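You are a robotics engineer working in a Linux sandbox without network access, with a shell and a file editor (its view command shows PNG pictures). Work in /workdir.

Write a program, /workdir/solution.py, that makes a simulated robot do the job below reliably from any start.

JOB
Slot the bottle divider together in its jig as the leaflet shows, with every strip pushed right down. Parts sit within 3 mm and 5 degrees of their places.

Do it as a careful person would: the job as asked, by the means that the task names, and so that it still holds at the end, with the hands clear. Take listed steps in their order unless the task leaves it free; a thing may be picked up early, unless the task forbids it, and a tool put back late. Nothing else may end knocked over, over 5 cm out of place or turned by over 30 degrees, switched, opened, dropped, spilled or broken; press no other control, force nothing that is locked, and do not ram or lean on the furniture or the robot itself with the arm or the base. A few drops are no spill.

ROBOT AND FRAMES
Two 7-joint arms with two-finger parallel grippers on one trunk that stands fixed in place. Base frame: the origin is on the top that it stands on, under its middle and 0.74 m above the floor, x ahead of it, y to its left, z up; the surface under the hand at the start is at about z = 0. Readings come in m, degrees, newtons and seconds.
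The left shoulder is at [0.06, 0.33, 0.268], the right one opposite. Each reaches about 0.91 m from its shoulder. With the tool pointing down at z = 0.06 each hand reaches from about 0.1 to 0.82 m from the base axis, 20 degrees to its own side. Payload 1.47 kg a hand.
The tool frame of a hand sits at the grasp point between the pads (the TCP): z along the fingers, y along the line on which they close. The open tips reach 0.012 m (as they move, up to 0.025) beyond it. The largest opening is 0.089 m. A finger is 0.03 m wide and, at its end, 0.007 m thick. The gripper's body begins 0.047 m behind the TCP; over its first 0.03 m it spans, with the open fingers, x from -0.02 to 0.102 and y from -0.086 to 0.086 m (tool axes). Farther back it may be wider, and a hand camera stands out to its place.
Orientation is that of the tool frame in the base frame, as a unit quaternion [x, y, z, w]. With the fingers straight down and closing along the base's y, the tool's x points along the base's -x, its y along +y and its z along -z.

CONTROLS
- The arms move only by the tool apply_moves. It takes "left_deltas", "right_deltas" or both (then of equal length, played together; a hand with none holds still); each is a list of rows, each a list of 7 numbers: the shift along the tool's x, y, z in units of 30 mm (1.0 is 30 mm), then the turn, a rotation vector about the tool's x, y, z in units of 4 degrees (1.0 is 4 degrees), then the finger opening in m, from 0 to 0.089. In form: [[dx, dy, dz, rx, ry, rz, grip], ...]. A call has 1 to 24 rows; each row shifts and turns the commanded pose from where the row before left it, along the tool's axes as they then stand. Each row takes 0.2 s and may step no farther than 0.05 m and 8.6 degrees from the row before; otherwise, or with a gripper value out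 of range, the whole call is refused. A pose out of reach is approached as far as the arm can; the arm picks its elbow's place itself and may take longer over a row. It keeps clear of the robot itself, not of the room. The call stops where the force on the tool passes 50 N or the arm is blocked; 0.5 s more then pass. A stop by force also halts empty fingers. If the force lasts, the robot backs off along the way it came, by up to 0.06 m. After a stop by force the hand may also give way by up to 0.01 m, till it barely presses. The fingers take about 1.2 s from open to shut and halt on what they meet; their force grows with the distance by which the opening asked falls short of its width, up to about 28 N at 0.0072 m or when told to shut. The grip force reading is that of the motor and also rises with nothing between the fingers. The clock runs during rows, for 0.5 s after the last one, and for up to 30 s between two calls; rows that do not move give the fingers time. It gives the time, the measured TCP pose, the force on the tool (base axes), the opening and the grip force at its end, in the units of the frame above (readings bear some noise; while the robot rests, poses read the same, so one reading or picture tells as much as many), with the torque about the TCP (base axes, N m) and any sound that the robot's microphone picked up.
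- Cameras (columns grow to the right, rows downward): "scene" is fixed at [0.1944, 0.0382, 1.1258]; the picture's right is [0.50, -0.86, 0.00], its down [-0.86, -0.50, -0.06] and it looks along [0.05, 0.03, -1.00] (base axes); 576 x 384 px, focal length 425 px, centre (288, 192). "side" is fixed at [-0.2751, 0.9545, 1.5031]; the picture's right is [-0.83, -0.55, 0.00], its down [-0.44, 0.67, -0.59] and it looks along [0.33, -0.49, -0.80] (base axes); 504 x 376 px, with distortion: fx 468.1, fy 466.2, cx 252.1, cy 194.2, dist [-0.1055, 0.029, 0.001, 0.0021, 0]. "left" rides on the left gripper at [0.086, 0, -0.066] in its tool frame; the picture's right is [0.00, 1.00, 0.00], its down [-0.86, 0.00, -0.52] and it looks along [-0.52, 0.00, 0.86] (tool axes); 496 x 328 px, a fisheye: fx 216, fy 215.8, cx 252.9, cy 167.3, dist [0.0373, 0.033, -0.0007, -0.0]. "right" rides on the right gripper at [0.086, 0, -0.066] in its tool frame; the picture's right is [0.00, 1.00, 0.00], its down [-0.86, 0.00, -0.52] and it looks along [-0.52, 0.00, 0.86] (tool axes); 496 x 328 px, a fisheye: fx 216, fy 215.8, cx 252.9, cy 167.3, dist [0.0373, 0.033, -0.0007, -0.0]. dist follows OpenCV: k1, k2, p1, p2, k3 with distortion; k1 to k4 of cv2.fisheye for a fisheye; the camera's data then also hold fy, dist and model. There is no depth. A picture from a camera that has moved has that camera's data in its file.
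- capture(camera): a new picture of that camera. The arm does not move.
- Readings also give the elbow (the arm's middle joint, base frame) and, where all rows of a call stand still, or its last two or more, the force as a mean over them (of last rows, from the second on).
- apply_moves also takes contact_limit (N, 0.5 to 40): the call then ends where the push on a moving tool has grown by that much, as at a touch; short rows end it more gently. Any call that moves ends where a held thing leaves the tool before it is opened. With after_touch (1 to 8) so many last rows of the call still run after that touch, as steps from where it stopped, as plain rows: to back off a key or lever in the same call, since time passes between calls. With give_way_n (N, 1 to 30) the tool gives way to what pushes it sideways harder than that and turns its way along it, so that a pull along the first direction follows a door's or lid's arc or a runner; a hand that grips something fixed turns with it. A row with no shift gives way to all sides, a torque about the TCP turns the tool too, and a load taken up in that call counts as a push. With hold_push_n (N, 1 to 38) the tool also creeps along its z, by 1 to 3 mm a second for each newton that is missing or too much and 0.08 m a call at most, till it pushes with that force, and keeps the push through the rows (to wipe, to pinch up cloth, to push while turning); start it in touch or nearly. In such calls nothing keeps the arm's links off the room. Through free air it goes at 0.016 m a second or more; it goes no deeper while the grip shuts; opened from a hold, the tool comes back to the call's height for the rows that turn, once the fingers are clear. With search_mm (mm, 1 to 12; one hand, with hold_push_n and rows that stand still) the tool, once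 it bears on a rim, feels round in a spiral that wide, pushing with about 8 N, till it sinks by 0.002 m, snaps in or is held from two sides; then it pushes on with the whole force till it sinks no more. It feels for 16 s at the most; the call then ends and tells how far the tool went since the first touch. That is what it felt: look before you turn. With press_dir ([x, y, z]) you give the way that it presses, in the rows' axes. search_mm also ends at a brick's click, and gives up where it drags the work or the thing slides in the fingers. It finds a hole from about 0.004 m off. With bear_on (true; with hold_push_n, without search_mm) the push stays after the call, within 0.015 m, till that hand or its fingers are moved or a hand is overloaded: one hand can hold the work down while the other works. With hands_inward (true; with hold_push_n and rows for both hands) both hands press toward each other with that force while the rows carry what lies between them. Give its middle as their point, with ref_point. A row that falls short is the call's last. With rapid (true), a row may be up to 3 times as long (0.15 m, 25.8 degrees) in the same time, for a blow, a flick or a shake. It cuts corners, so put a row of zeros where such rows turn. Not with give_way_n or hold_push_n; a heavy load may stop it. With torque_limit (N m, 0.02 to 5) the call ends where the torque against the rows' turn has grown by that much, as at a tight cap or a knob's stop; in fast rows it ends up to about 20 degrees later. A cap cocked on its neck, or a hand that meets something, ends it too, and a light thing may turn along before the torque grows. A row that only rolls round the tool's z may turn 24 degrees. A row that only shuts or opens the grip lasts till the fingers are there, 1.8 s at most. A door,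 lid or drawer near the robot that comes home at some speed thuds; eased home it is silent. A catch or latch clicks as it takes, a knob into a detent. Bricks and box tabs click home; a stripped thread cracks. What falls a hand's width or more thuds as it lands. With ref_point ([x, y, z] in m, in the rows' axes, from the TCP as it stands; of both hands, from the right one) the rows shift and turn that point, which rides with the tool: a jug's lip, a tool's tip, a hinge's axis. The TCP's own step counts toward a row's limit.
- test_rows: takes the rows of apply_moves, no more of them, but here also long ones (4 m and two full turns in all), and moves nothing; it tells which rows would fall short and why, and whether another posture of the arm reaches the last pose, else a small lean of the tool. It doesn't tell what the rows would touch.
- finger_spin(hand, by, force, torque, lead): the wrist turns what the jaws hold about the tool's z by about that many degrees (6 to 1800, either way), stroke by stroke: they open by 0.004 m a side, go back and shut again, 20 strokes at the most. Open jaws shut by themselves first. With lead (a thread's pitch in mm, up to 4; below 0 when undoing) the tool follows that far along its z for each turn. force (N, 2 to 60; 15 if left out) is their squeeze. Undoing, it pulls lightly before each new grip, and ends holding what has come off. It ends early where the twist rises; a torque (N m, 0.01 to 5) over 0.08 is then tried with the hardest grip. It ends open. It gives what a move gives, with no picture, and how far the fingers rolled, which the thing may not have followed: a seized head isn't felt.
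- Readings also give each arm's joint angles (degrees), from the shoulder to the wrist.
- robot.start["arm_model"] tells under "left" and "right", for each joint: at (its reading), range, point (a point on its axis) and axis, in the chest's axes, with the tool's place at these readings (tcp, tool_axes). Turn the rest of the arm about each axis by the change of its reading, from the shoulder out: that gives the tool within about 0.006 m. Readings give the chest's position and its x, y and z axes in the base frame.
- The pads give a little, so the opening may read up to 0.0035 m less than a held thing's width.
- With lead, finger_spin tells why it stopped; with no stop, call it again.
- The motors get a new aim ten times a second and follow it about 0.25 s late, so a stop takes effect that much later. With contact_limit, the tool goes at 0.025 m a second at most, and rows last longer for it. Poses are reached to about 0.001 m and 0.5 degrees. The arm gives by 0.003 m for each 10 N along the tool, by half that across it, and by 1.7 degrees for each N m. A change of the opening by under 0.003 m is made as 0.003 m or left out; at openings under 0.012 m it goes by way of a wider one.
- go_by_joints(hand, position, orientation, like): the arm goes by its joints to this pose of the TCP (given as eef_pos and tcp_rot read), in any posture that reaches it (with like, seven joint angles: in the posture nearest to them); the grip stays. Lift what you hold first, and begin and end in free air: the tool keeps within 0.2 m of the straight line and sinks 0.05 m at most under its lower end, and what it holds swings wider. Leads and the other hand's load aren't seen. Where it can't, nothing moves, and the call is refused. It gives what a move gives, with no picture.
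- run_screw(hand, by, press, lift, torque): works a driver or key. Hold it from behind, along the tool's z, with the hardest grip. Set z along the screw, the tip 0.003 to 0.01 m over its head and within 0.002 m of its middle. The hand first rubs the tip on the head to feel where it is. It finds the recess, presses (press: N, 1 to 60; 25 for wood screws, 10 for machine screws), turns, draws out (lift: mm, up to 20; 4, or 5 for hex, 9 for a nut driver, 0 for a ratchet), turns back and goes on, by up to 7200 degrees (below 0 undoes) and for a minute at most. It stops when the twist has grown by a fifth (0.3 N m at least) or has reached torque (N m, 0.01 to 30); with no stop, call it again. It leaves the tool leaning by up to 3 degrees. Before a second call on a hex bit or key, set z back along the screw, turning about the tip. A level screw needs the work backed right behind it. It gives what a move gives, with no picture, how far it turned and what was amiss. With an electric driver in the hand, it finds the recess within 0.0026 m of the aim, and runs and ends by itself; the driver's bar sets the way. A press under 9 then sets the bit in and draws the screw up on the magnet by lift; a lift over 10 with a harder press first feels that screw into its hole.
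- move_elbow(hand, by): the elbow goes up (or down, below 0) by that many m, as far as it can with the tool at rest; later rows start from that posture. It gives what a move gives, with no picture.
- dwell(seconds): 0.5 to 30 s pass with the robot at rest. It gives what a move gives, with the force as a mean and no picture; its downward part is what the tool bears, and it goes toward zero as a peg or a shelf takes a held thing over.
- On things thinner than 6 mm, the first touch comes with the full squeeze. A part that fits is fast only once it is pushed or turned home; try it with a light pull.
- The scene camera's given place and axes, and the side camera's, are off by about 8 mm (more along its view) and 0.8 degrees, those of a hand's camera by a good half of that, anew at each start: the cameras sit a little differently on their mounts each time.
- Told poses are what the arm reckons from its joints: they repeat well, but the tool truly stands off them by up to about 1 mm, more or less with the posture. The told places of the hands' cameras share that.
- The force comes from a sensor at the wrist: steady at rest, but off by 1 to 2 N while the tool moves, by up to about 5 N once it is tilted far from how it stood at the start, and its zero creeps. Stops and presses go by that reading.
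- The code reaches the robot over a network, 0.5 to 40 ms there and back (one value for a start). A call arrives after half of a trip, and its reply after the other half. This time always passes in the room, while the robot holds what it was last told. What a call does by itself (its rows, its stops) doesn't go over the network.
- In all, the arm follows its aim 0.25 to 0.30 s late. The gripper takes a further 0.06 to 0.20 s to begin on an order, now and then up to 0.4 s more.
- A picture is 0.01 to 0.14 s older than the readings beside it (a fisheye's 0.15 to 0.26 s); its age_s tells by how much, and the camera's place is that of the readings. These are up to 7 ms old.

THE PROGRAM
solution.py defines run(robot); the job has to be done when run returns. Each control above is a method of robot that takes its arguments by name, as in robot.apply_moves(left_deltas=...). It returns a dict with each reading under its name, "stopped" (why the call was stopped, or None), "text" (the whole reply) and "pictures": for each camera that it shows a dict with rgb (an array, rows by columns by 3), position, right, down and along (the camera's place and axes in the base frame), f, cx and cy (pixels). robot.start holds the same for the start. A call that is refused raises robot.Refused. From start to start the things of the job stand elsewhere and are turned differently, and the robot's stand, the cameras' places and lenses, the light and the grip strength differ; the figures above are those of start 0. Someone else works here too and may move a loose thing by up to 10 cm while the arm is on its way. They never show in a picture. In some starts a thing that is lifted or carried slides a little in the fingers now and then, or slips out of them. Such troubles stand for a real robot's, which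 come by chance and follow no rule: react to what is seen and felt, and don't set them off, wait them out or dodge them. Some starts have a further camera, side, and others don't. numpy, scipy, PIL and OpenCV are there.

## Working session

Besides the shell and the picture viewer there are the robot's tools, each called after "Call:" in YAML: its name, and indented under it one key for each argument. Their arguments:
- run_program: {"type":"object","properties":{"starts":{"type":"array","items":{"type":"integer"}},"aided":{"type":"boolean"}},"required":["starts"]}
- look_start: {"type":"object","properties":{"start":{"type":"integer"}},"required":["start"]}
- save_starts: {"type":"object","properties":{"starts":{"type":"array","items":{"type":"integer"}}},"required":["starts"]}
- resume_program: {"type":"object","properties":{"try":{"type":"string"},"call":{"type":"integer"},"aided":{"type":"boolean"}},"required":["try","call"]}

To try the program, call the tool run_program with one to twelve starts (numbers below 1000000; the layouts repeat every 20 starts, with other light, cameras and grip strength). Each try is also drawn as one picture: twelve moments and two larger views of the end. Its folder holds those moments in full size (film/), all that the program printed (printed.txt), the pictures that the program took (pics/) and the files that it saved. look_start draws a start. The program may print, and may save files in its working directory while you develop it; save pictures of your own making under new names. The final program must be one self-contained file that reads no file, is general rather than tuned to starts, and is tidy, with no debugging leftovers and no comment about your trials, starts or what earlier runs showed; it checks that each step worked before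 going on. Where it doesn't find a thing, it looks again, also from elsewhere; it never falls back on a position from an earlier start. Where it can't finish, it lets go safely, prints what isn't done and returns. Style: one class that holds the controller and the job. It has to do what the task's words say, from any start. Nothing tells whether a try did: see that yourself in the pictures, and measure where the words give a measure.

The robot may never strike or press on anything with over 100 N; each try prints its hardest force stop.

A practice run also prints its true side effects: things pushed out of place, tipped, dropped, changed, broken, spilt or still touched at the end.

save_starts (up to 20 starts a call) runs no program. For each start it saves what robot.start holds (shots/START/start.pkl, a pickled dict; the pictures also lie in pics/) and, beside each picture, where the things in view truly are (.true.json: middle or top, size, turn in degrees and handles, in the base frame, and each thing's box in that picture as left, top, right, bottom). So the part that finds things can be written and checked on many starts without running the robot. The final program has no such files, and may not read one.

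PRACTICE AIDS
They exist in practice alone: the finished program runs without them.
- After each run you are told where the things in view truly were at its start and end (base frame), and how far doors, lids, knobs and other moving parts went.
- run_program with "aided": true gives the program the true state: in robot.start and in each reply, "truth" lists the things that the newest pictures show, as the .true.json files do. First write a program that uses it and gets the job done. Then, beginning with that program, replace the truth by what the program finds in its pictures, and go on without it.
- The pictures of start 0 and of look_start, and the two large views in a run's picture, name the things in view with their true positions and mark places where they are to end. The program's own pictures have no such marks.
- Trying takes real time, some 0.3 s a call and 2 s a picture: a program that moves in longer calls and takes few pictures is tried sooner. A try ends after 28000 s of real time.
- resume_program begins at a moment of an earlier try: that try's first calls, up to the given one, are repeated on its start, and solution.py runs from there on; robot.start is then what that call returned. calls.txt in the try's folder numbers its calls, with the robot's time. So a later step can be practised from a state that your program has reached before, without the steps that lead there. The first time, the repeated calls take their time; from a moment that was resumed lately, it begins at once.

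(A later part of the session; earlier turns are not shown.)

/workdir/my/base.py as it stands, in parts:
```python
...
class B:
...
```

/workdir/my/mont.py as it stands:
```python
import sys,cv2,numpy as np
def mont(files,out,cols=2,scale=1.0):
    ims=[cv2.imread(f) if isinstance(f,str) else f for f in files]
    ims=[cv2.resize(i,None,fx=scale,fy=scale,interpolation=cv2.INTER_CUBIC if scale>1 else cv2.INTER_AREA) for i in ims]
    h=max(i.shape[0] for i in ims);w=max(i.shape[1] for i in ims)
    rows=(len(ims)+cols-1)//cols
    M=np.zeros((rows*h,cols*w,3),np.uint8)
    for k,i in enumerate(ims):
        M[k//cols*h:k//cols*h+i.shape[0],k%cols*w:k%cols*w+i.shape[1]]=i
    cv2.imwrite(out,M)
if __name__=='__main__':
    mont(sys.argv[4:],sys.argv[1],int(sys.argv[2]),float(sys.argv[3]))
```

View /workdir/my/a.png

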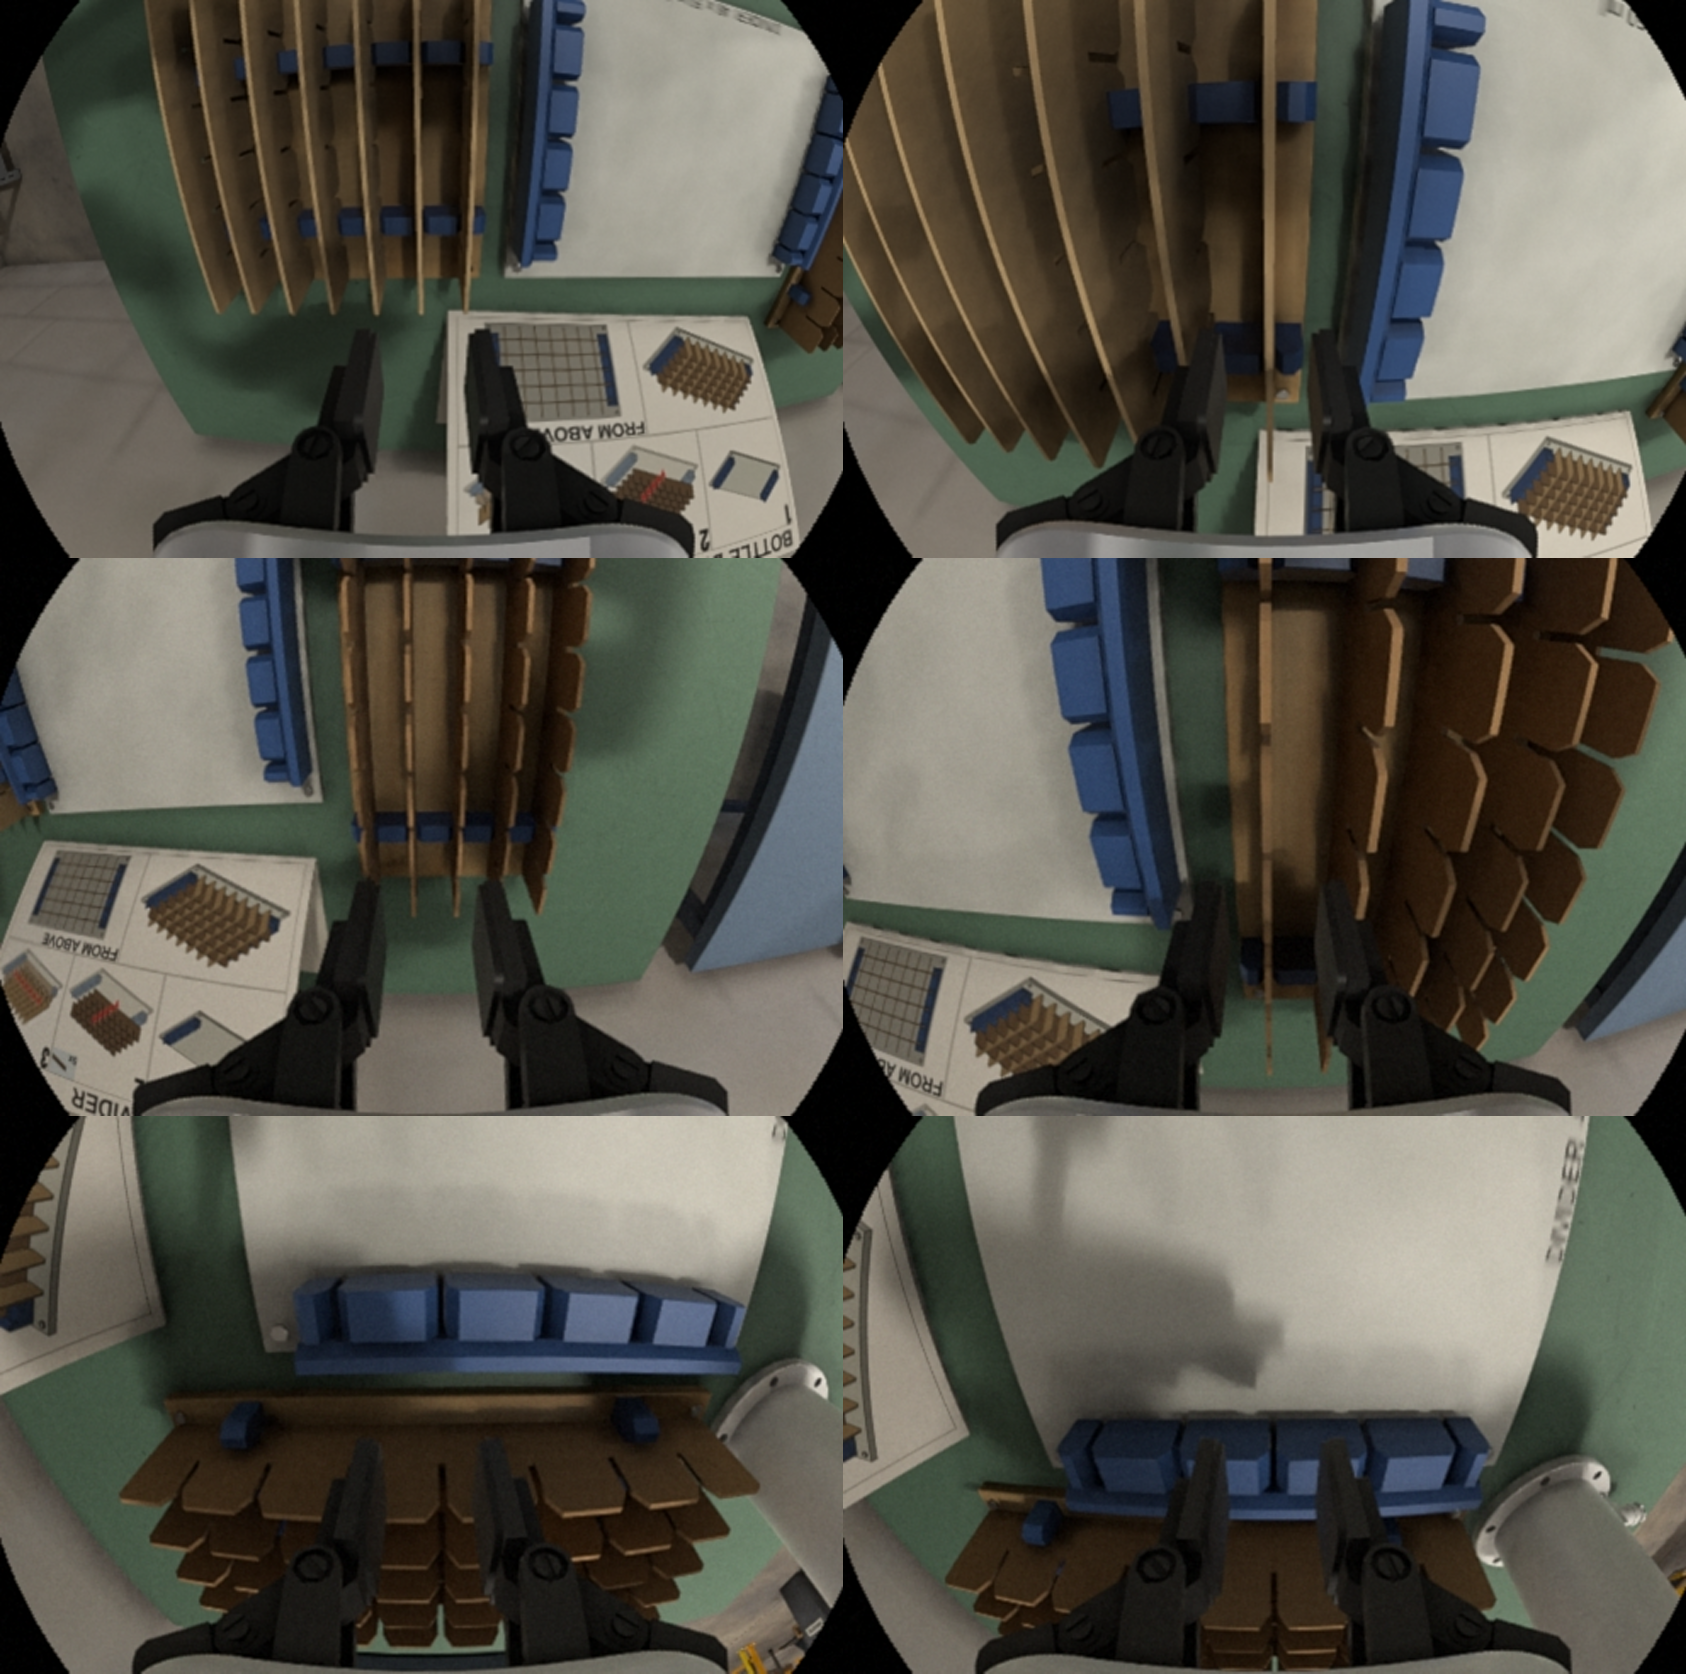

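View /workdir/my/b.png

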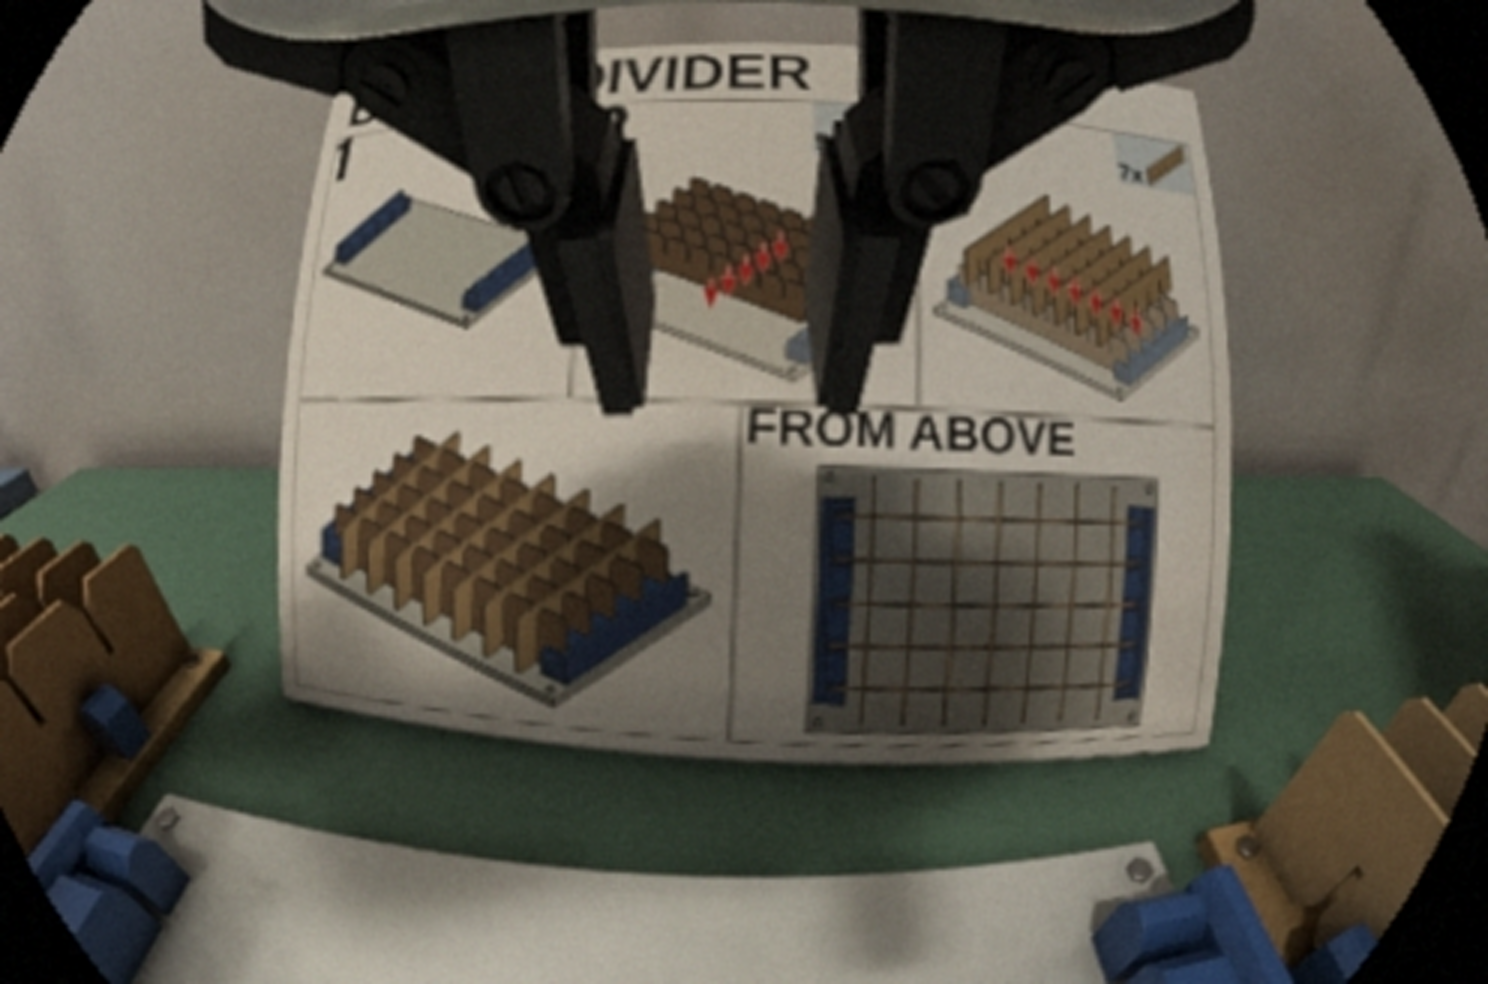

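```bash
cd /workdir; cat > my/cam.py <<'E'
import numpy as np,cv2,json,pickle,glob
from scipy.spatial.transform import Rotation as Rot
def load(png):
    d=json.load(open(png[:-4]+'.json'))
    d={k:(np.array(v) if isinstance(v,list) else v) for k,v in d.items()}
    d['rgb']=cv2.imread(png)[:,:,::-1].copy()
    return d
def frame(p,corr=None):
    R=np.array([p['right'],p['down'],p['along']],float).T
    u,_,vt=np.linalg.svd(R);R=u@vt
    c=np.array(p['position'],float)
    if corr is not None:
        c=c+R@corr[:3]; R=R@Rot.from_rotvec(corr[3:]).as_matrix()
    return c,R
def proj(p,X,corr=None):
    c,R=frame(p,corr)
    q=(np.asarray(X,float)-c)@R
    f=p['f'];fy=p.get('fy',f)
    if p.get('model')=='fisheye':
        r=np.hypot(q[...,0],q[...,1])+1e-12;th=np.arctan2(r,q[...,2]);k=p['dist'];t2=th*th
        s=th*(1+t2*(k[0]+t2*(k[1]+t2*(k[2]+t2*k[3]))))/r
        x,y=q[...,0]*s,q[...,1]*s
    else:
        x,y=q[...,0]/q[...,2],q[...,1]/q[...,2]
        if 'dist' in p:
            k1,k2,p1,p2,k3=p['dist'];r2=x*x+y*y;g=1+r2*(k1+r2*(k2+r2*k3))
            x,y=x*g+2*p1*x*y+p2*(r2+2*x*x),y*g+p1*(r2+2*y*y)+2*p2*x*y
    return np.stack([p['cx']+f*x,p['cy']+fy*y],-1)
def ortho(p,o,u,v,nu,nv,res,corr=None):
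    U,V=np.meshgrid(np.arange(nu)*res,np.arange(nv)*res)
    X=np.array(o)+U[...,None]*np.array(u)+V[...,None]*np.array(v)
    uv=proj(p,X,corr).astype(np.float32)
    return cv2.remap(p['rgb'],uv[...,0],uv[...,1],cv2.INTER_CUBIC)
E
python3 - <<'E'
import pickle,json
import numpy as np
for s in range(20):
    d=pickle.load(open(f'shots/{s}/start.pkl','rb'))
    from scipy.spatial.transform import Rotation as Rot
    out=[]
    for h in ('left','right'):
        p=d['pictures'][h];R=Rot.from_quat(d[h+'_tcp_rot']).as_matrix()
        out.append((np.round(R.T@(p['position']-d[h+'_eef_pos']),4).tolist(),np.round(R.T@p['along'],3).tolist(),p['f'],p['cx'],p['cy'],p.get('model'),p['rgb'].shape[:2],np.round(p.get('dist',0),3).tolist()))
    print(s,out[0],'| same' if out[0][2:]==out[1][2:] else out[1])
    p=d['pictures']['scene'];print('     scene',p['position'],p['f'],p.get('model'),p['rgb'].shape[:2],'side',d['pictures']['side']['position'])
E
```

```text
0 ([0.0871, -0.0005, -0.0667], [-0.516, 0.001, 0.856], 216.0, 252.9, 167.3, 'fisheye', (328, 496), [0.037, 0.033, -0.001, -0.0]) | same
     scene [0.1944 0.0382 1.1258] 425.2 None (384, 576) side [-0.2751  0.9545  1.5031]
1 ([0.086, -0.0004, -0.0663], [-0.517, 0.001, 0.856], 216.0, 252.9, 167.3, 'fisheye', (328, 496), [0.037, 0.033, -0.001, -0.0]) | same
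     scene [0.0876 0.0101 1.1042] 527.5 None (384, 576) side [ 0.0908 -0.9043  0.5434]
2 ([0.0858, 0.0003, -0.0664], [-0.518, 0.0, 0.856], 216.0, 252.9, 167.3, 'fisheye', (328, 496), [0.037, 0.033, -0.001, -0.0]) | same
     scene [ 0.6279 -0.3073  1.0523] 402.0 None (384, 576) side [ 0.0099 -0.3182  1.0524]
3 ([0.0857, 0.0001, -0.0665], [-0.517, -0.001, 0.856], 216.0, 252.9, 167.3, 'fisheye', (328, 496), [0.037, 0.033, -0.001, -0.0]) | same
     scene [-0.0429  0.1092  1.0577] 525.7 None (384, 576) side [0.3466 0.7172 0.7089]
4 ([0.0857, 0.0004, -0.0665], [-0.518, 0.002, 0.855], 216.0, 252.9, 167.3, 'fisheye', (328, 496), [0.037, 0.033, -0.001, -0.0]) | same
     scene [-0.0097  0.0678  1.0612] 527.5 None (384, 576) side [0.223  0.7618 0.6575]
5 ([0.0872, 0.0009, -0.0666], [-0.516, -0.002, 0.857], 216.0, 252.9, 167.3, 'fisheye', (328, 496), [0.037, 0.033, -0.001, -0.0]) | same
     scene [0.1138 0.0179 1.1066] 460.7 None (384, 576) side [ 0.1156 -0.9286  0.4806]
6 ([0.0873, 0.0001, -0.0664], [-0.518, 0.0, 0.855], 216.0, 252.9, 167.3, 'fisheye', (328, 496), [0.037, 0.033, -0.001, -0.0]) | same
     scene [-0.0445  0.1368  1.0699] 527.5 None (384, 576) side [ 0.3648 -0.7169  0.8095]
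7 ([0.087, -0.0005, -0.0667], [-0.516, 0.0, 0.857], 216.0, 252.9, 167.3, 'fisheye', (328, 496), [0.037, 0.033, -0.001, -0.0]) | same
     scene [ 0.0917 -0.0729  1.117 ] 457.6 None (384, 576) side [ 0.0105 -0.9627  0.4908]
8 ([0.0856, 0.0002, -0.0665], [-0.516, -0.0, 0.856], 216.0, 252.9, 167.3, 'fisheye', (328, 496), [0.037, 0.033, -0.001, -0.0]) | same
     scene [-0.1933 -0.0569  1.3756] 527.5 None (384, 576) side [ 0.6086 -0.6665  0.8406]
9 ([0.086, 0.0011, -0.0665], [-0.518, -0.002, 0.856], 216.0, 252.9, 167.3, 'fisheye', (328, 496), [0.037, 0.033, -0.001, -0.0]) | same
     scene [ 0.0018 -0.0255  1.0842] 492.6 None (384, 576) side [0.6701 0.6055 0.7507]
10 ([0.0862, -0.0004, -0.0665], [-0.517, 0.001, 0.856], 216.0, 252.9, 167.3, 'fisheye', (328, 496), [0.037, 0.033, -0.001, -0.0]) | same
     scene [0.0825 0.0402 1.1031] 500.2 None (384, 576) side [-0.1216  1.0405  1.3956]
11 ([0.0858, 0.0003, -0.0668], [-0.515, 0.0, 0.857], 216.0, 252.9, 167.3, 'fisheye', (328, 496), [0.037, 0.033, -0.001, -0.0]) | same
     scene [ 0.0078 -0.0025  1.0743] 527.5 None (384, 576) side [ 0.5881 -1.1839  0.8512]
12 ([0.0857, 0.0002, -0.0667], [-0.517, 0.001, 0.856], 216.0, 252.9, 167.3, 'fisheye', (328, 496), [0.037, 0.033, -0.001, -0.0]) | same
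     scene [ 0.1112 -0.1377  1.1242] 527.5 None (384, 576) side [ 0.1195 -0.8576  0.6897]
13 ([0.0862, 0.0008, -0.0666], [-0.516, 0.0, 0.857], 216.0, 252.9, 167.3, 'fisheye', (328, 496), [0.037, 0.033, -0.001, -0.0]) | same
     scene [ 0.5644 -0.1369  1.0974] 438.2 None (384, 576) side [ 0.0814 -0.9071  0.5248]
14 ([0.0861, -0.0008, -0.0666], [-0.516, 0.001, 0.857], 216.0, 252.9, 167.3, 'fisheye', (328, 496), [0.037, 0.033, -0.001, -0.0]) | same
     scene [ 0.0015 -0.0522  1.0859] 503.9 None (384, 576) side [ 0.1476 -0.8833  0.6411]
15 ([0.0862, 0.001, -0.0667], [-0.518, 0.0, 0.855], 216.0, 252.9, 167.3, 'fisheye', (328, 496), [0.037, 0.033, -0.001, -0.0]) | same
     scene [ 0.083  -0.0253  1.1194] 467.0 None (384, 576) side [-0.673  -1.7294  1.2703]
16 ([0.087, 0.0005, -0.0665], [-0.517, -0.001, 0.856], 216.0, 252.9, 167.3, 'fisheye', (328, 496), [0.037, 0.033, -0.001, -0.0]) | same
     scene [-0.0878 -0.0089  0.7833] 245.9 None (384, 576) side [0.149  1.0309 0.8542]
17 ([0.0872, 0.0005, -0.0667], [-0.518, -0.002, 0.855], 216.0, 252.9, 167.3, 'fisheye', (328, 496), [0.037, 0.033, -0.001, -0.0]) | same
     scene [-0.0201  0.0922  1.0693] 501.9 None (384, 576) side [ 0.6654 -0.5384  0.8973]
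18 ([0.0872, -0.0003, -0.0666], [-0.517, -0.001, 0.856], 216.0, 252.9, 167.3, 'fisheye', (328, 496), [0.037, 0.033, -0.001, -0.0]) | same
     scene [-0.0896  0.0012  0.7811] 264.1 None (384, 576) side [0.1861 0.7485 0.7372]
19 ([0.0872, 0.0001, -0.0669], [-0.517, -0.001, 0.856], 216.0, 252.9, 167.3, 'fisheye', (328, 496), [0.037, 0.033, -0.001, -0.0]) | same
     scene [ 0.1117 -0.0536  1.1025] 487.5 None (384, 576) side [-0.5453 -1.6736  1.4372]
```

```bash
cd /workdir; cat > my/o1.py <<'E'
import sys;sys.path.insert(0,'my')
from cam import *
from mont import mont
P='runs/003_start0/pics/'
def grid(im,o,u,v,res,step=0.01,lab=(0,1)):
    im=np.ascontiguousarray(im[:,:,::-1]); im=np.clip(im.astype(float)*1.5,0,255).astype(np.uint8)
    for ax,(d,n) in enumerate(((u,im.shape[1]),(v,im.shape[0]))):
        k=int(np.argmax(np.abs(d)));sg=np.sign(d[k])
        for val in np.arange(-1,1,step):
            px=(val-o[k])*sg/res
            if 0<=px<n:
                px=int(round(px))
                if ax==0: cv2.line(im,(px,0),(px,12),(0,255,255),1);cv2.putText(im,'%d'%round(val*1000),(px-12,24),0,0.35,(0,255,255))
                else: cv2.line(im,(0,px),(12,px),(0,255,255),1);cv2.putText(im,'%d'%round(val*1000),(14,px+4),0,0.35,(0,255,255))
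    return im
if __name__=='__main__':
    ims=[]
    p=load(P+'030_left.png')
    o=[0.13,0.311,0.10];u=[1,0,0];v=[0,0,-1];ims.append(grid(ortho(p,o,u,v,1560,420,0.00025),o,u,v,0.00025))
    o=[0.13,0.225,0.06];ims.append(grid(ortho(p,o,u,v,1560,300,0.00025),o,u,v,0.00025))
    p=load(P+'017_right.png')
    o=[0.12,-0.167,0.10];ims.append(grid(ortho(p,o,u,v,1560,420,0.00025),o,u,v,0.00025))
    cv2.imwrite('my/a.png',np.vstack(ims))
    p=load(P+'005_right.png');o=[0.08,-0.15,0.01];u=[0,1,0];v=[1,0,0]
    cv2.imwrite('my/b.png',grid(ortho(p,o,u,v,1500,1200,0.0003),o,u,v,0.0003))
E
python3 my/o1.py
```

```text
(no output)
```

View /workdir/my/a.png

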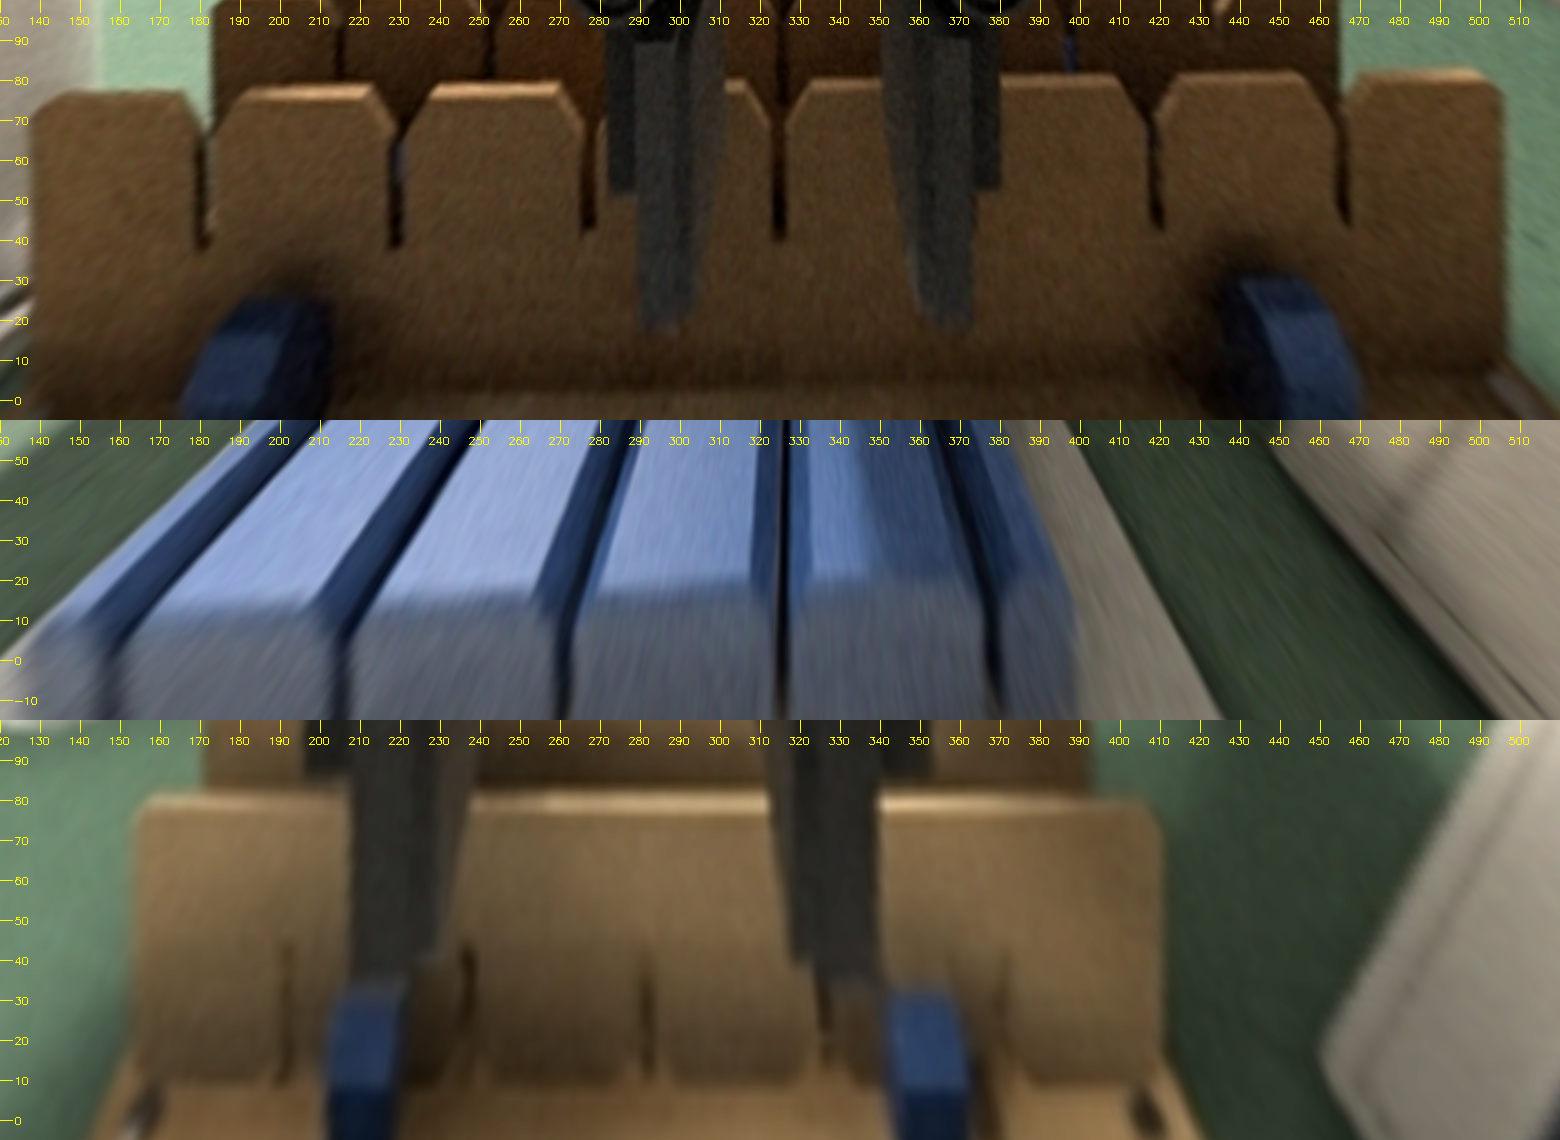

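```bash
cd /workdir; cat > my/o2.py <<'E'
import sys;sys.path.insert(0,'my')
from o1 import *
P='runs/003_start0/pics/'
ims=[]
p=load(P+'005_right.png');o=[0.12,-0.15,0.01];u=[0,1,0];v=[1,0,0]
ims.append(grid(ortho(p,o,u,v,1500,1050,0.0003),o,u,v,0.0003))
cv2.imwrite('my/a.png',np.vstack(ims))
i=cv2.imread(P+'010_right.png')[0:250,100:250];j=cv2.imread(P+'030_left.png')[80:170,160:310];k=cv2.imread(P+'027_left.png')[0:250,100:250];l=cv2.imread(P+'014_right.png')[190:280,80:230]
im=np.hstack([i,k,np.vstack([j,l,np.zeros((70,150,3),np.uint8)])])
cv2.imwrite('my/b.png',cv2.resize((255*(im/255.)**0.7).astype(np.uint8),None,fx=4,fy=4,interpolation=cv2.INTER_CUBIC))
E
python3 my/o2.py
```

```text
(no output)
```

View /workdir/my/a.png

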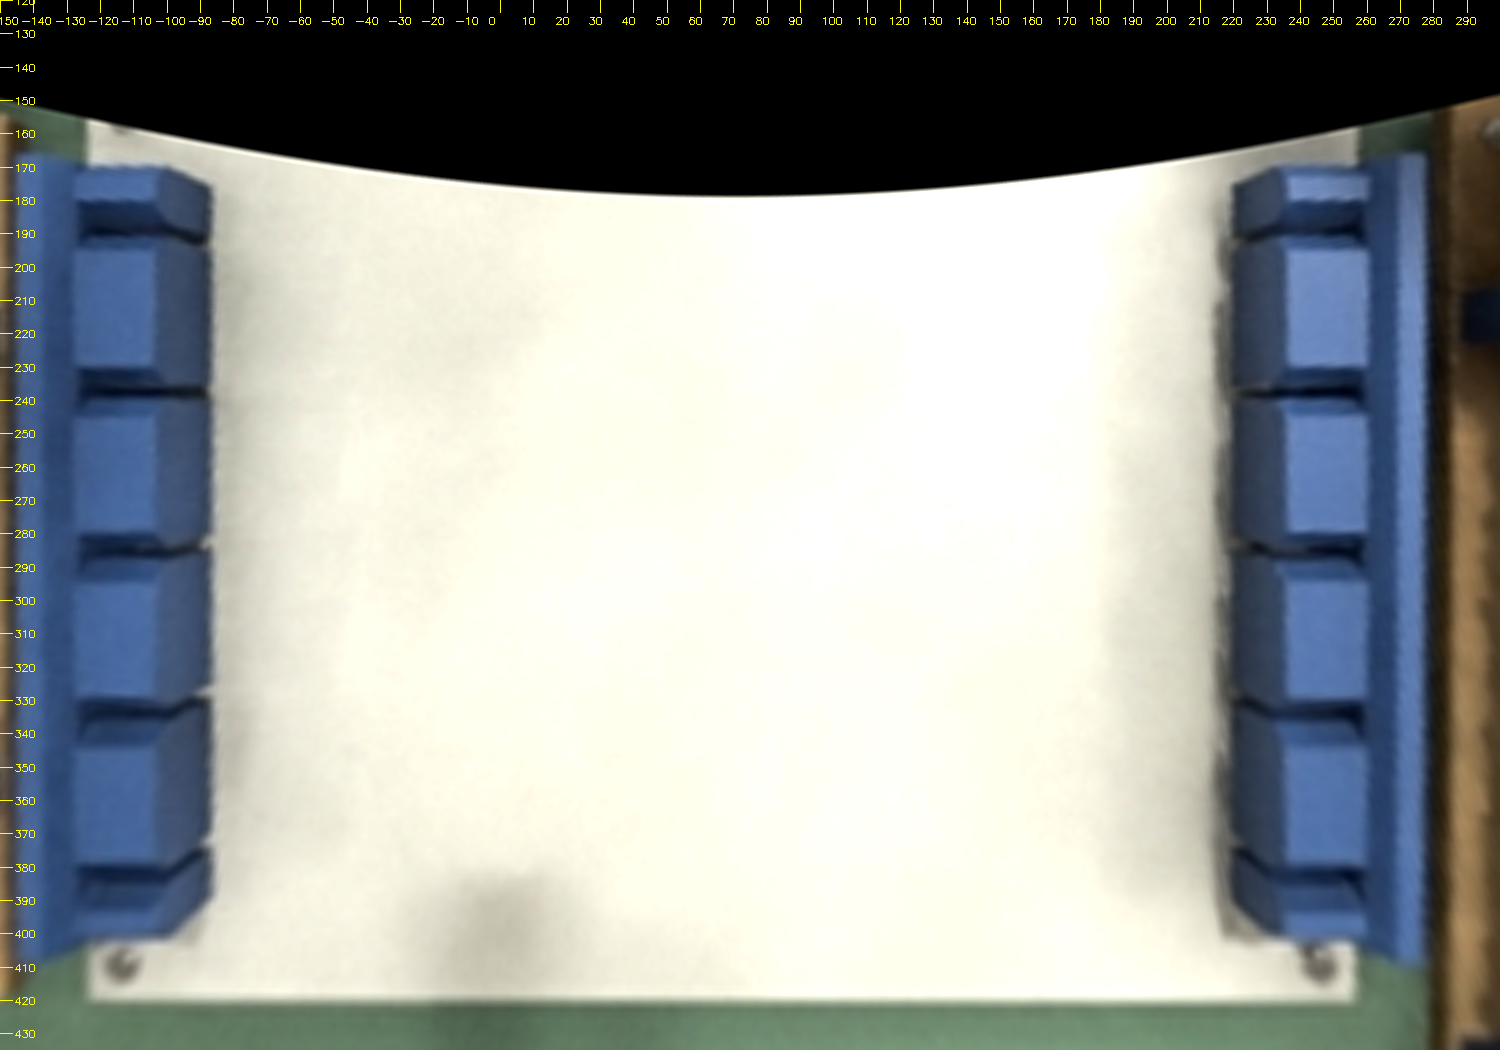

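View /workdir/my/b.png

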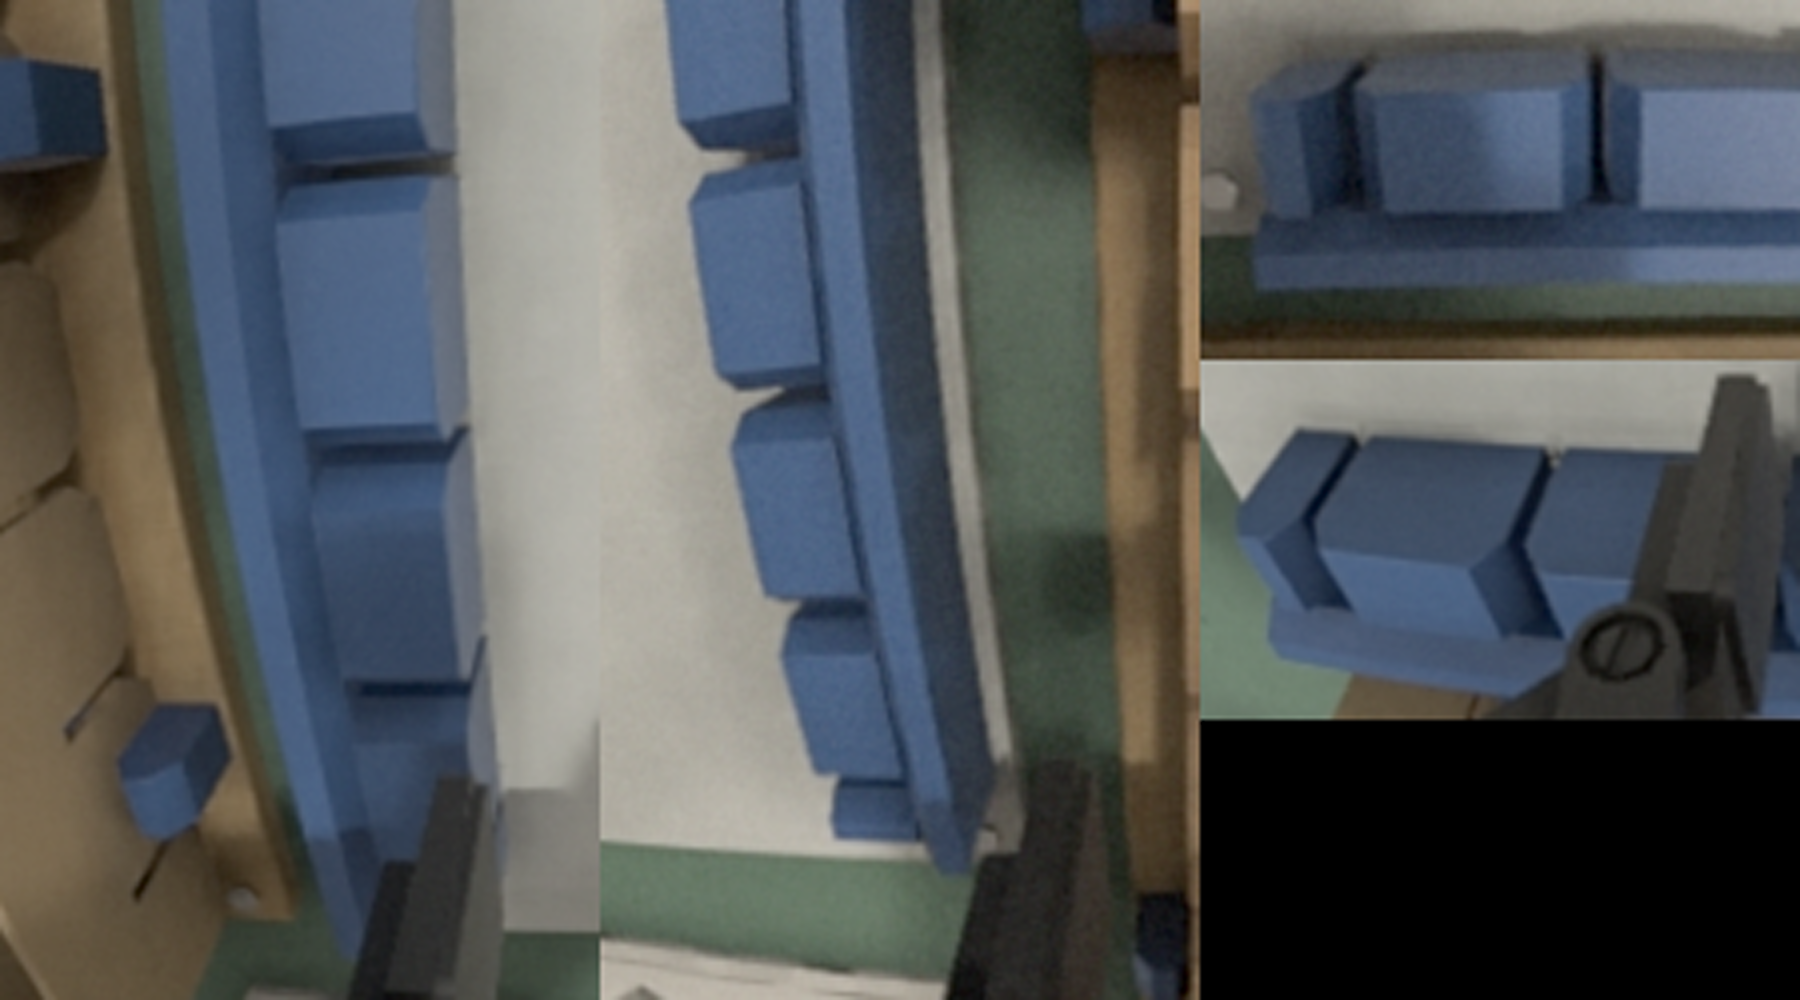

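```bash
cd /workdir; cat > my/fit.py <<'E'
import sys;sys.path.insert(0,'my')
from cam import *
from scipy.optimize import least_squares
from scipy.ndimage import map_coordinates
def prism(poly,lo,hi,axis):
    """poly in (u,z); extruded along axis (0:x,1:y)"""
    poly=np.array(poly,float);n=len(poly)
    def P(u,z,w): return [w,u,z] if axis==0 else [u,w,z]
    A=np.array([P(u,z,lo) for u,z in poly]);B=np.array([P(u,z,hi) for u,z in poly])
    E=[(A[i],A[(i+1)%n]) for i in range(n)]+[(B[i],B[(i+1)%n]) for i in range(n)]+[(A[i],B[i]) for i in range(n)]
    c=(A.mean(0)+B.mean(0))/2;pl=[]
    e=np.eye(3)[axis]
    for nn,p in [(e,A[0]),(e,B[0])]+[(np.cross(A[(i+1)%n]-A[i],e),A[i]) for i in range(n)]:
        nn=nn/np.linalg.norm(nn)
        if nn@(c-p)>0:nn=-nn
        pl.append([*nn,nn@p])
    return np.array(E),np.array(pl)
def box(x0,x1,y0,y1,z0,z1): return prism([(x0,z0),(x1,z0),(x1,z1),(x0,z1)],y0,y1,1)
def hidden(c,P,solids,eps=0.00015):
    h=np.zeros(len(P),bool)
    for pl in solids:
        a=pl[:,:3]@c-pl[:,3]+eps; b=P@pl[:,:3].T-pl[:,3]+eps
        with np.errstate(divide='ignore',invalid='ignore'): t=a/(a-b)
        out=((a>0)&(b>0)).any(1)
        t0=np.where((a>0)&(b<=0),t,0).max(1);t1=np.where((a<=0)&(b>0),t,1).min(1)
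        h|=~out&(t0<t1)
    return h
def jig(g):
    S=[box(-g['px'],g['px'],-g['py'],g['py'],0,g['pz'])]
    z0=g['pz'];z1=g['tz'];zc=z1-g['cd'];w=g['sw']/2;cw=g['cw'];p=g['pitch']
    for s in(-1,1):
        for k in range(-3,3):
            a=k*p+w;b=(k+1)*p-w
            L=[(a,z0),(a,zc),(a+cw,z1)];R=[(b-cw,z1),(b,zc),(b,z0)]
            if k==-3:L=[(-g['ex'],z0),(-g['ex'],z1)]
            if k==2:R=[(g['ex'],z1),(g['ex'],z0)]
            S.append(prism(L+R,s*g['iy'],s*g['wy'],1))
        S.append(prism([(s*g['wy'],z0),(s*g['wy'],g['wzc']),(s*(g['wy']+g['wcw']),g['wz']),(s*g['oy'],g['wz']),(s*g['oy'],z0)],-g['wx'],g['wx'],0))
    return S
def place(S,x,y,yaw,z=0):
    R=Rot.from_euler('z',yaw).as_matrix();t=np.array([x,y,z]);o=[]
    for E,pl in S:
        n=pl[:,:3]@R.T
        o.append((E@R.T+t,np.c_[n,pl[:,3]+n@t]))
    return o
def grip_mask(p):
    m=np.zeros(p['rgb'].shape[:2],np.uint8)
    if p.get('model')=='fisheye':
        cv2.fillPoly(m,[np.array([(205,186),(230,186),(232,290),(268,290),(268,186),(297,186),(312,245),(420,300),(420,328),(80,328),(80,300),(172,245)])],1)
        Y,X=np.mgrid[:m.shape[0],:m.shape[1]];m[np.hypot(X-p['cx'],Y-p['cy'])>255]=1
    return m
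def measure(p,corr,E,solids,rng,step=0.003,gap=2.5):
    L=np.linalg.norm(E[:,1]-E[:,0],axis=1)
    idx=np.concatenate([[i]*max(1,int(l/step)) for i,l in enumerate(L)]).astype(int)
    t=np.concatenate([(np.arange(max(1,int(l/step)))+.5)/max(1,int(l/step)) for l in L])
    P=E[idx,0]+(E[idx,1]-E[idx,0])*t[:,None];T=(E[idx,1]-E[idx,0])/L[idx,None]
    c,R=frame(p,corr)
    uv=proj(p,P,corr);H,W=p['rgb'].shape[:2]
    ok=(uv[:,0]>4)&(uv[:,0]<W-5)&(uv[:,1]>4)&(uv[:,1]<H-5)&((P-c)@R[:,2]>0)
    ok[ok]=~hidden(c,P[ok],solids)
    ok[ok]=grip_mask(p)[uv[ok,1].astype(int),uv[ok,0].astype(int)]==0
    idx,t,P,T,uv=idx[ok],t[ok],P[ok],T[ok],uv[ok]
    if not len(idx): return idx,t,uv,uv,t
    tg=proj(p,P+T*1e-4,corr)-uv;ln=np.linalg.norm(tg,axis=1);tg/=ln[:,None];nm=tg[:,::-1]*[1,-1]
    d=uv[None]-uv[:,None];dn=np.abs((d*nm[:,None]).sum(2));dt=np.abs((d*tg[:,None]).sum(2))
    crowd=((dn<gap)&(dn>0.3)&(dt<np.maximum(2,ln*1e4*step*0.6)[None])&(idx[None]!=idx[:,None])&(np.abs(tg@tg.T)>0.8)).any(1)
    s=np.arange(-rng-1,rng+1.01,0.25)
    X=uv[:,None,None]+s[None,:,None,None]*nm[:,None,None]+np.array([-1,0,1])[None,None,:,None]*tg[:,None,None]
    im=p['rgb'].astype(np.float32)
    prof=np.stack([map_coordinates(im[...,k],[X[...,1]-OFF,X[...,0]-OFF],order=1,mode='nearest').mean(2) for k in range(3)],-1)
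    from scipy.ndimage import gaussian_filter1d
    g=np.linalg.norm(gaussian_filter1d(prof,2.0,axis=1,order=1),axis=2)*4
    g=g[:,3:-3];s=s[3:-3]
    k=np.argmax(g*(1-0.3*(s/rng)**2),1);r=np.arange(len(k));good=(k>0)&(k<len(s)-1);k=np.clip(k,1,len(s)-2)
    for _ in range(3):
        k=np.clip(k+(g[r,k+1]>g[r,k])*1-(g[r,k-1]>g[r,k])*1,1,len(s)-2)
    a,b,cc=g[r,k-1],g[r,k],g[r,k+1]
    good&=(b>=a)&(b>=cc)&(b>6)&~crowd&(ln*1e4*L[idx]>4)
    off=s[k]+0.25*0.5*(a-cc)/(a-2*b+cc-1e-9)
    return idx[good],t[good],(uv+off[:,None]*nm)[good],nm[good],np.minimum(b[good]/25,1)
OFF=0.0
def draw(p,corr,E,solids,sc=3):
    im=cv2.resize(p['rgb'][:,:,::-1],None,fx=sc,fy=sc,interpolation=cv2.INTER_CUBIC)
    im=(255*(im/255.)**0.7).astype(np.uint8)
    P=np.concatenate([a+(b-a)*np.linspace(0,1,max(2,int(np.linalg.norm(b-a)/0.002)))[:,None] for a,b in E])
    P=P[~hidden(frame(p,corr)[0],P,solids)]
    for u,v in (proj(p,P,corr)-OFF+0.5)*sc-0.5:
        if 0<=u<im.shape[1]-1 and 0<=v<im.shape[0]-1: im[int(round(v)),int(round(u))]=(0,0,255)
    return im
E
cat > my/f1.py <<'E'
from fit import *
import fit
from mont import mont
P='runs/003_start0/pics/'
files=sorted(glob.glob(P+'0[0-9][0-9]_right.png')+glob.glob(P+'0[0-9][0-9]_left.png'))
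pics=[(f.split('_')[-1][:-4],load(f)) for f in files if '000_' not in f]
g=dict(px=0.14,py=0.19,pz=0.01,tz=0.04,cd=0.012,sw=0.004,cw=0.005,pitch=0.045,ex=0.104,iy=0.153,wy=0.176,wzc=0.04,wz=0.052,wcw=0.005,oy=0.186,wx=0.104,X=0.285,Y=0.07,yaw=0.0)
for h in('left','right'):
    for i in range(6):g[h+str(i)]=0.0
def model(g):
    S=place(jig(g),g['X'],g['Y'],g['yaw'])
    return np.concatenate([s[0] for s in S]),[s[1] for s in S]
def corr(g,h): return np.array([g[h+str(i)] for i in range(6)])
def step(g,keys,rng,sel=None):
    E,so=model(g);M=[]
    for h,p in pics:
        m=measure(p,corr(g,h),E,so,rng)
        if sel is not None: k=sel(m[0]);m=[a[k] for a in m]
        M.append(m)
    def res(x):
        gg=dict(g);gg.update(zip(keys,x));E,_=model(gg);out=[]
        for (h,p),(idx,t,uv,nm,w) in zip(pics,M):
            Pp=E[idx,0]+(E[idx,1]-E[idx,0])*t[:,None]
            out.append(((proj(p,Pp,corr(gg,h))-uv)*nm).sum(1)*w)
        return np.concatenate(out+[(x-x0)*100])
    x0=np.array([g[k] for k in keys])
    r=least_squares(res,x0,loss='cauchy',f_scale=max(0.4,rng/6),x_scale=1e-3,max_nfev=12)
    g.update(zip(keys,r.x));print(rng,len(r.fun),np.median(np.abs(r.fun)))
cams=[h+str(i) for h in('left','right') for i in range(6)]
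if __name__=='__main__':
  for rng in(10,8,6): step(g,cams+['X','Y','px','py'],rng,lambda i:i<12)
  for rng in(5,4,4): step(g,cams+['X','Y','px','py','yaw','iy','tz','oy','wz','ex','wx'],rng)
  for rng in(4,3,3,2,2,1.5,1.5): step(g,list(g),rng)
  print({k:round(v*1000,2) for k,v in g.items()})
  pickle.dump(g,open('my/g.pkl','wb'))
  E,so=model(g)
  mont([draw(pics[i][1],corr(g,pics[i][0]),E,so,2) for i in(0,2,4,10)],'my/a.png',2)
E
time python3 my/f1.py
```

```text
10 2115 0.45797845325642456
8 2160 0.45573825840447085
6 2155 0.37686924097205665
5 8201 0.675234970471239
4 6909 0.46777885806851754
4 6858 0.4663370350026978
4 6880 0.45900177552987753
3 6472 0.3901507925262231
3 6549 0.3913949947145187
2 6215 0.32838604146308803
2 6367 0.3303200291056755
1.5 6182 0.31049812567018087
1.5 6169 0.30666993852915203
{'px': np.float64(139.72), 'py': np.float64(185.93), 'pz': np.float64(18.24), 'tz': np.float64(50.5), 'cd': np.float64(7.31), 'sw': np.float64(3.74), 'cw': np.float64(4.82), 'pitch': np.float64(45.15), 'ex': np.float64(107.17), 'iy': np.float64(153.86), 'wy': np.float64(175.66), 'wzc': np.float64(49.22), 'wz': np.float64(64.01), 'wcw': np.float64(5.46), 'oy': np.float64(183.74), 'wx': np.float64(107.15), 'X': np.float64(279.81), 'Y': np.float64(69.05), 'yaw': np.float64(1.3), 'left0': np.float64(-0.31), 'left1': np.float64(6.97), 'left2': np.float64(-2.34), 'left3': np.float64(-6.71), 'left4': np.float64(3.54), 'left5': np.float64(0.03), 'right0': np.float64(1.53), 'right1': np.float64(2.87), 'right2': np.float64(-11.85), 'right3': np.float64(-3.66), 'right4': np.float64(2.19), 'right5': np.float64(0.55)}
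real	0m29.252s
user	0m50.065s
sys	0m1.170s
```

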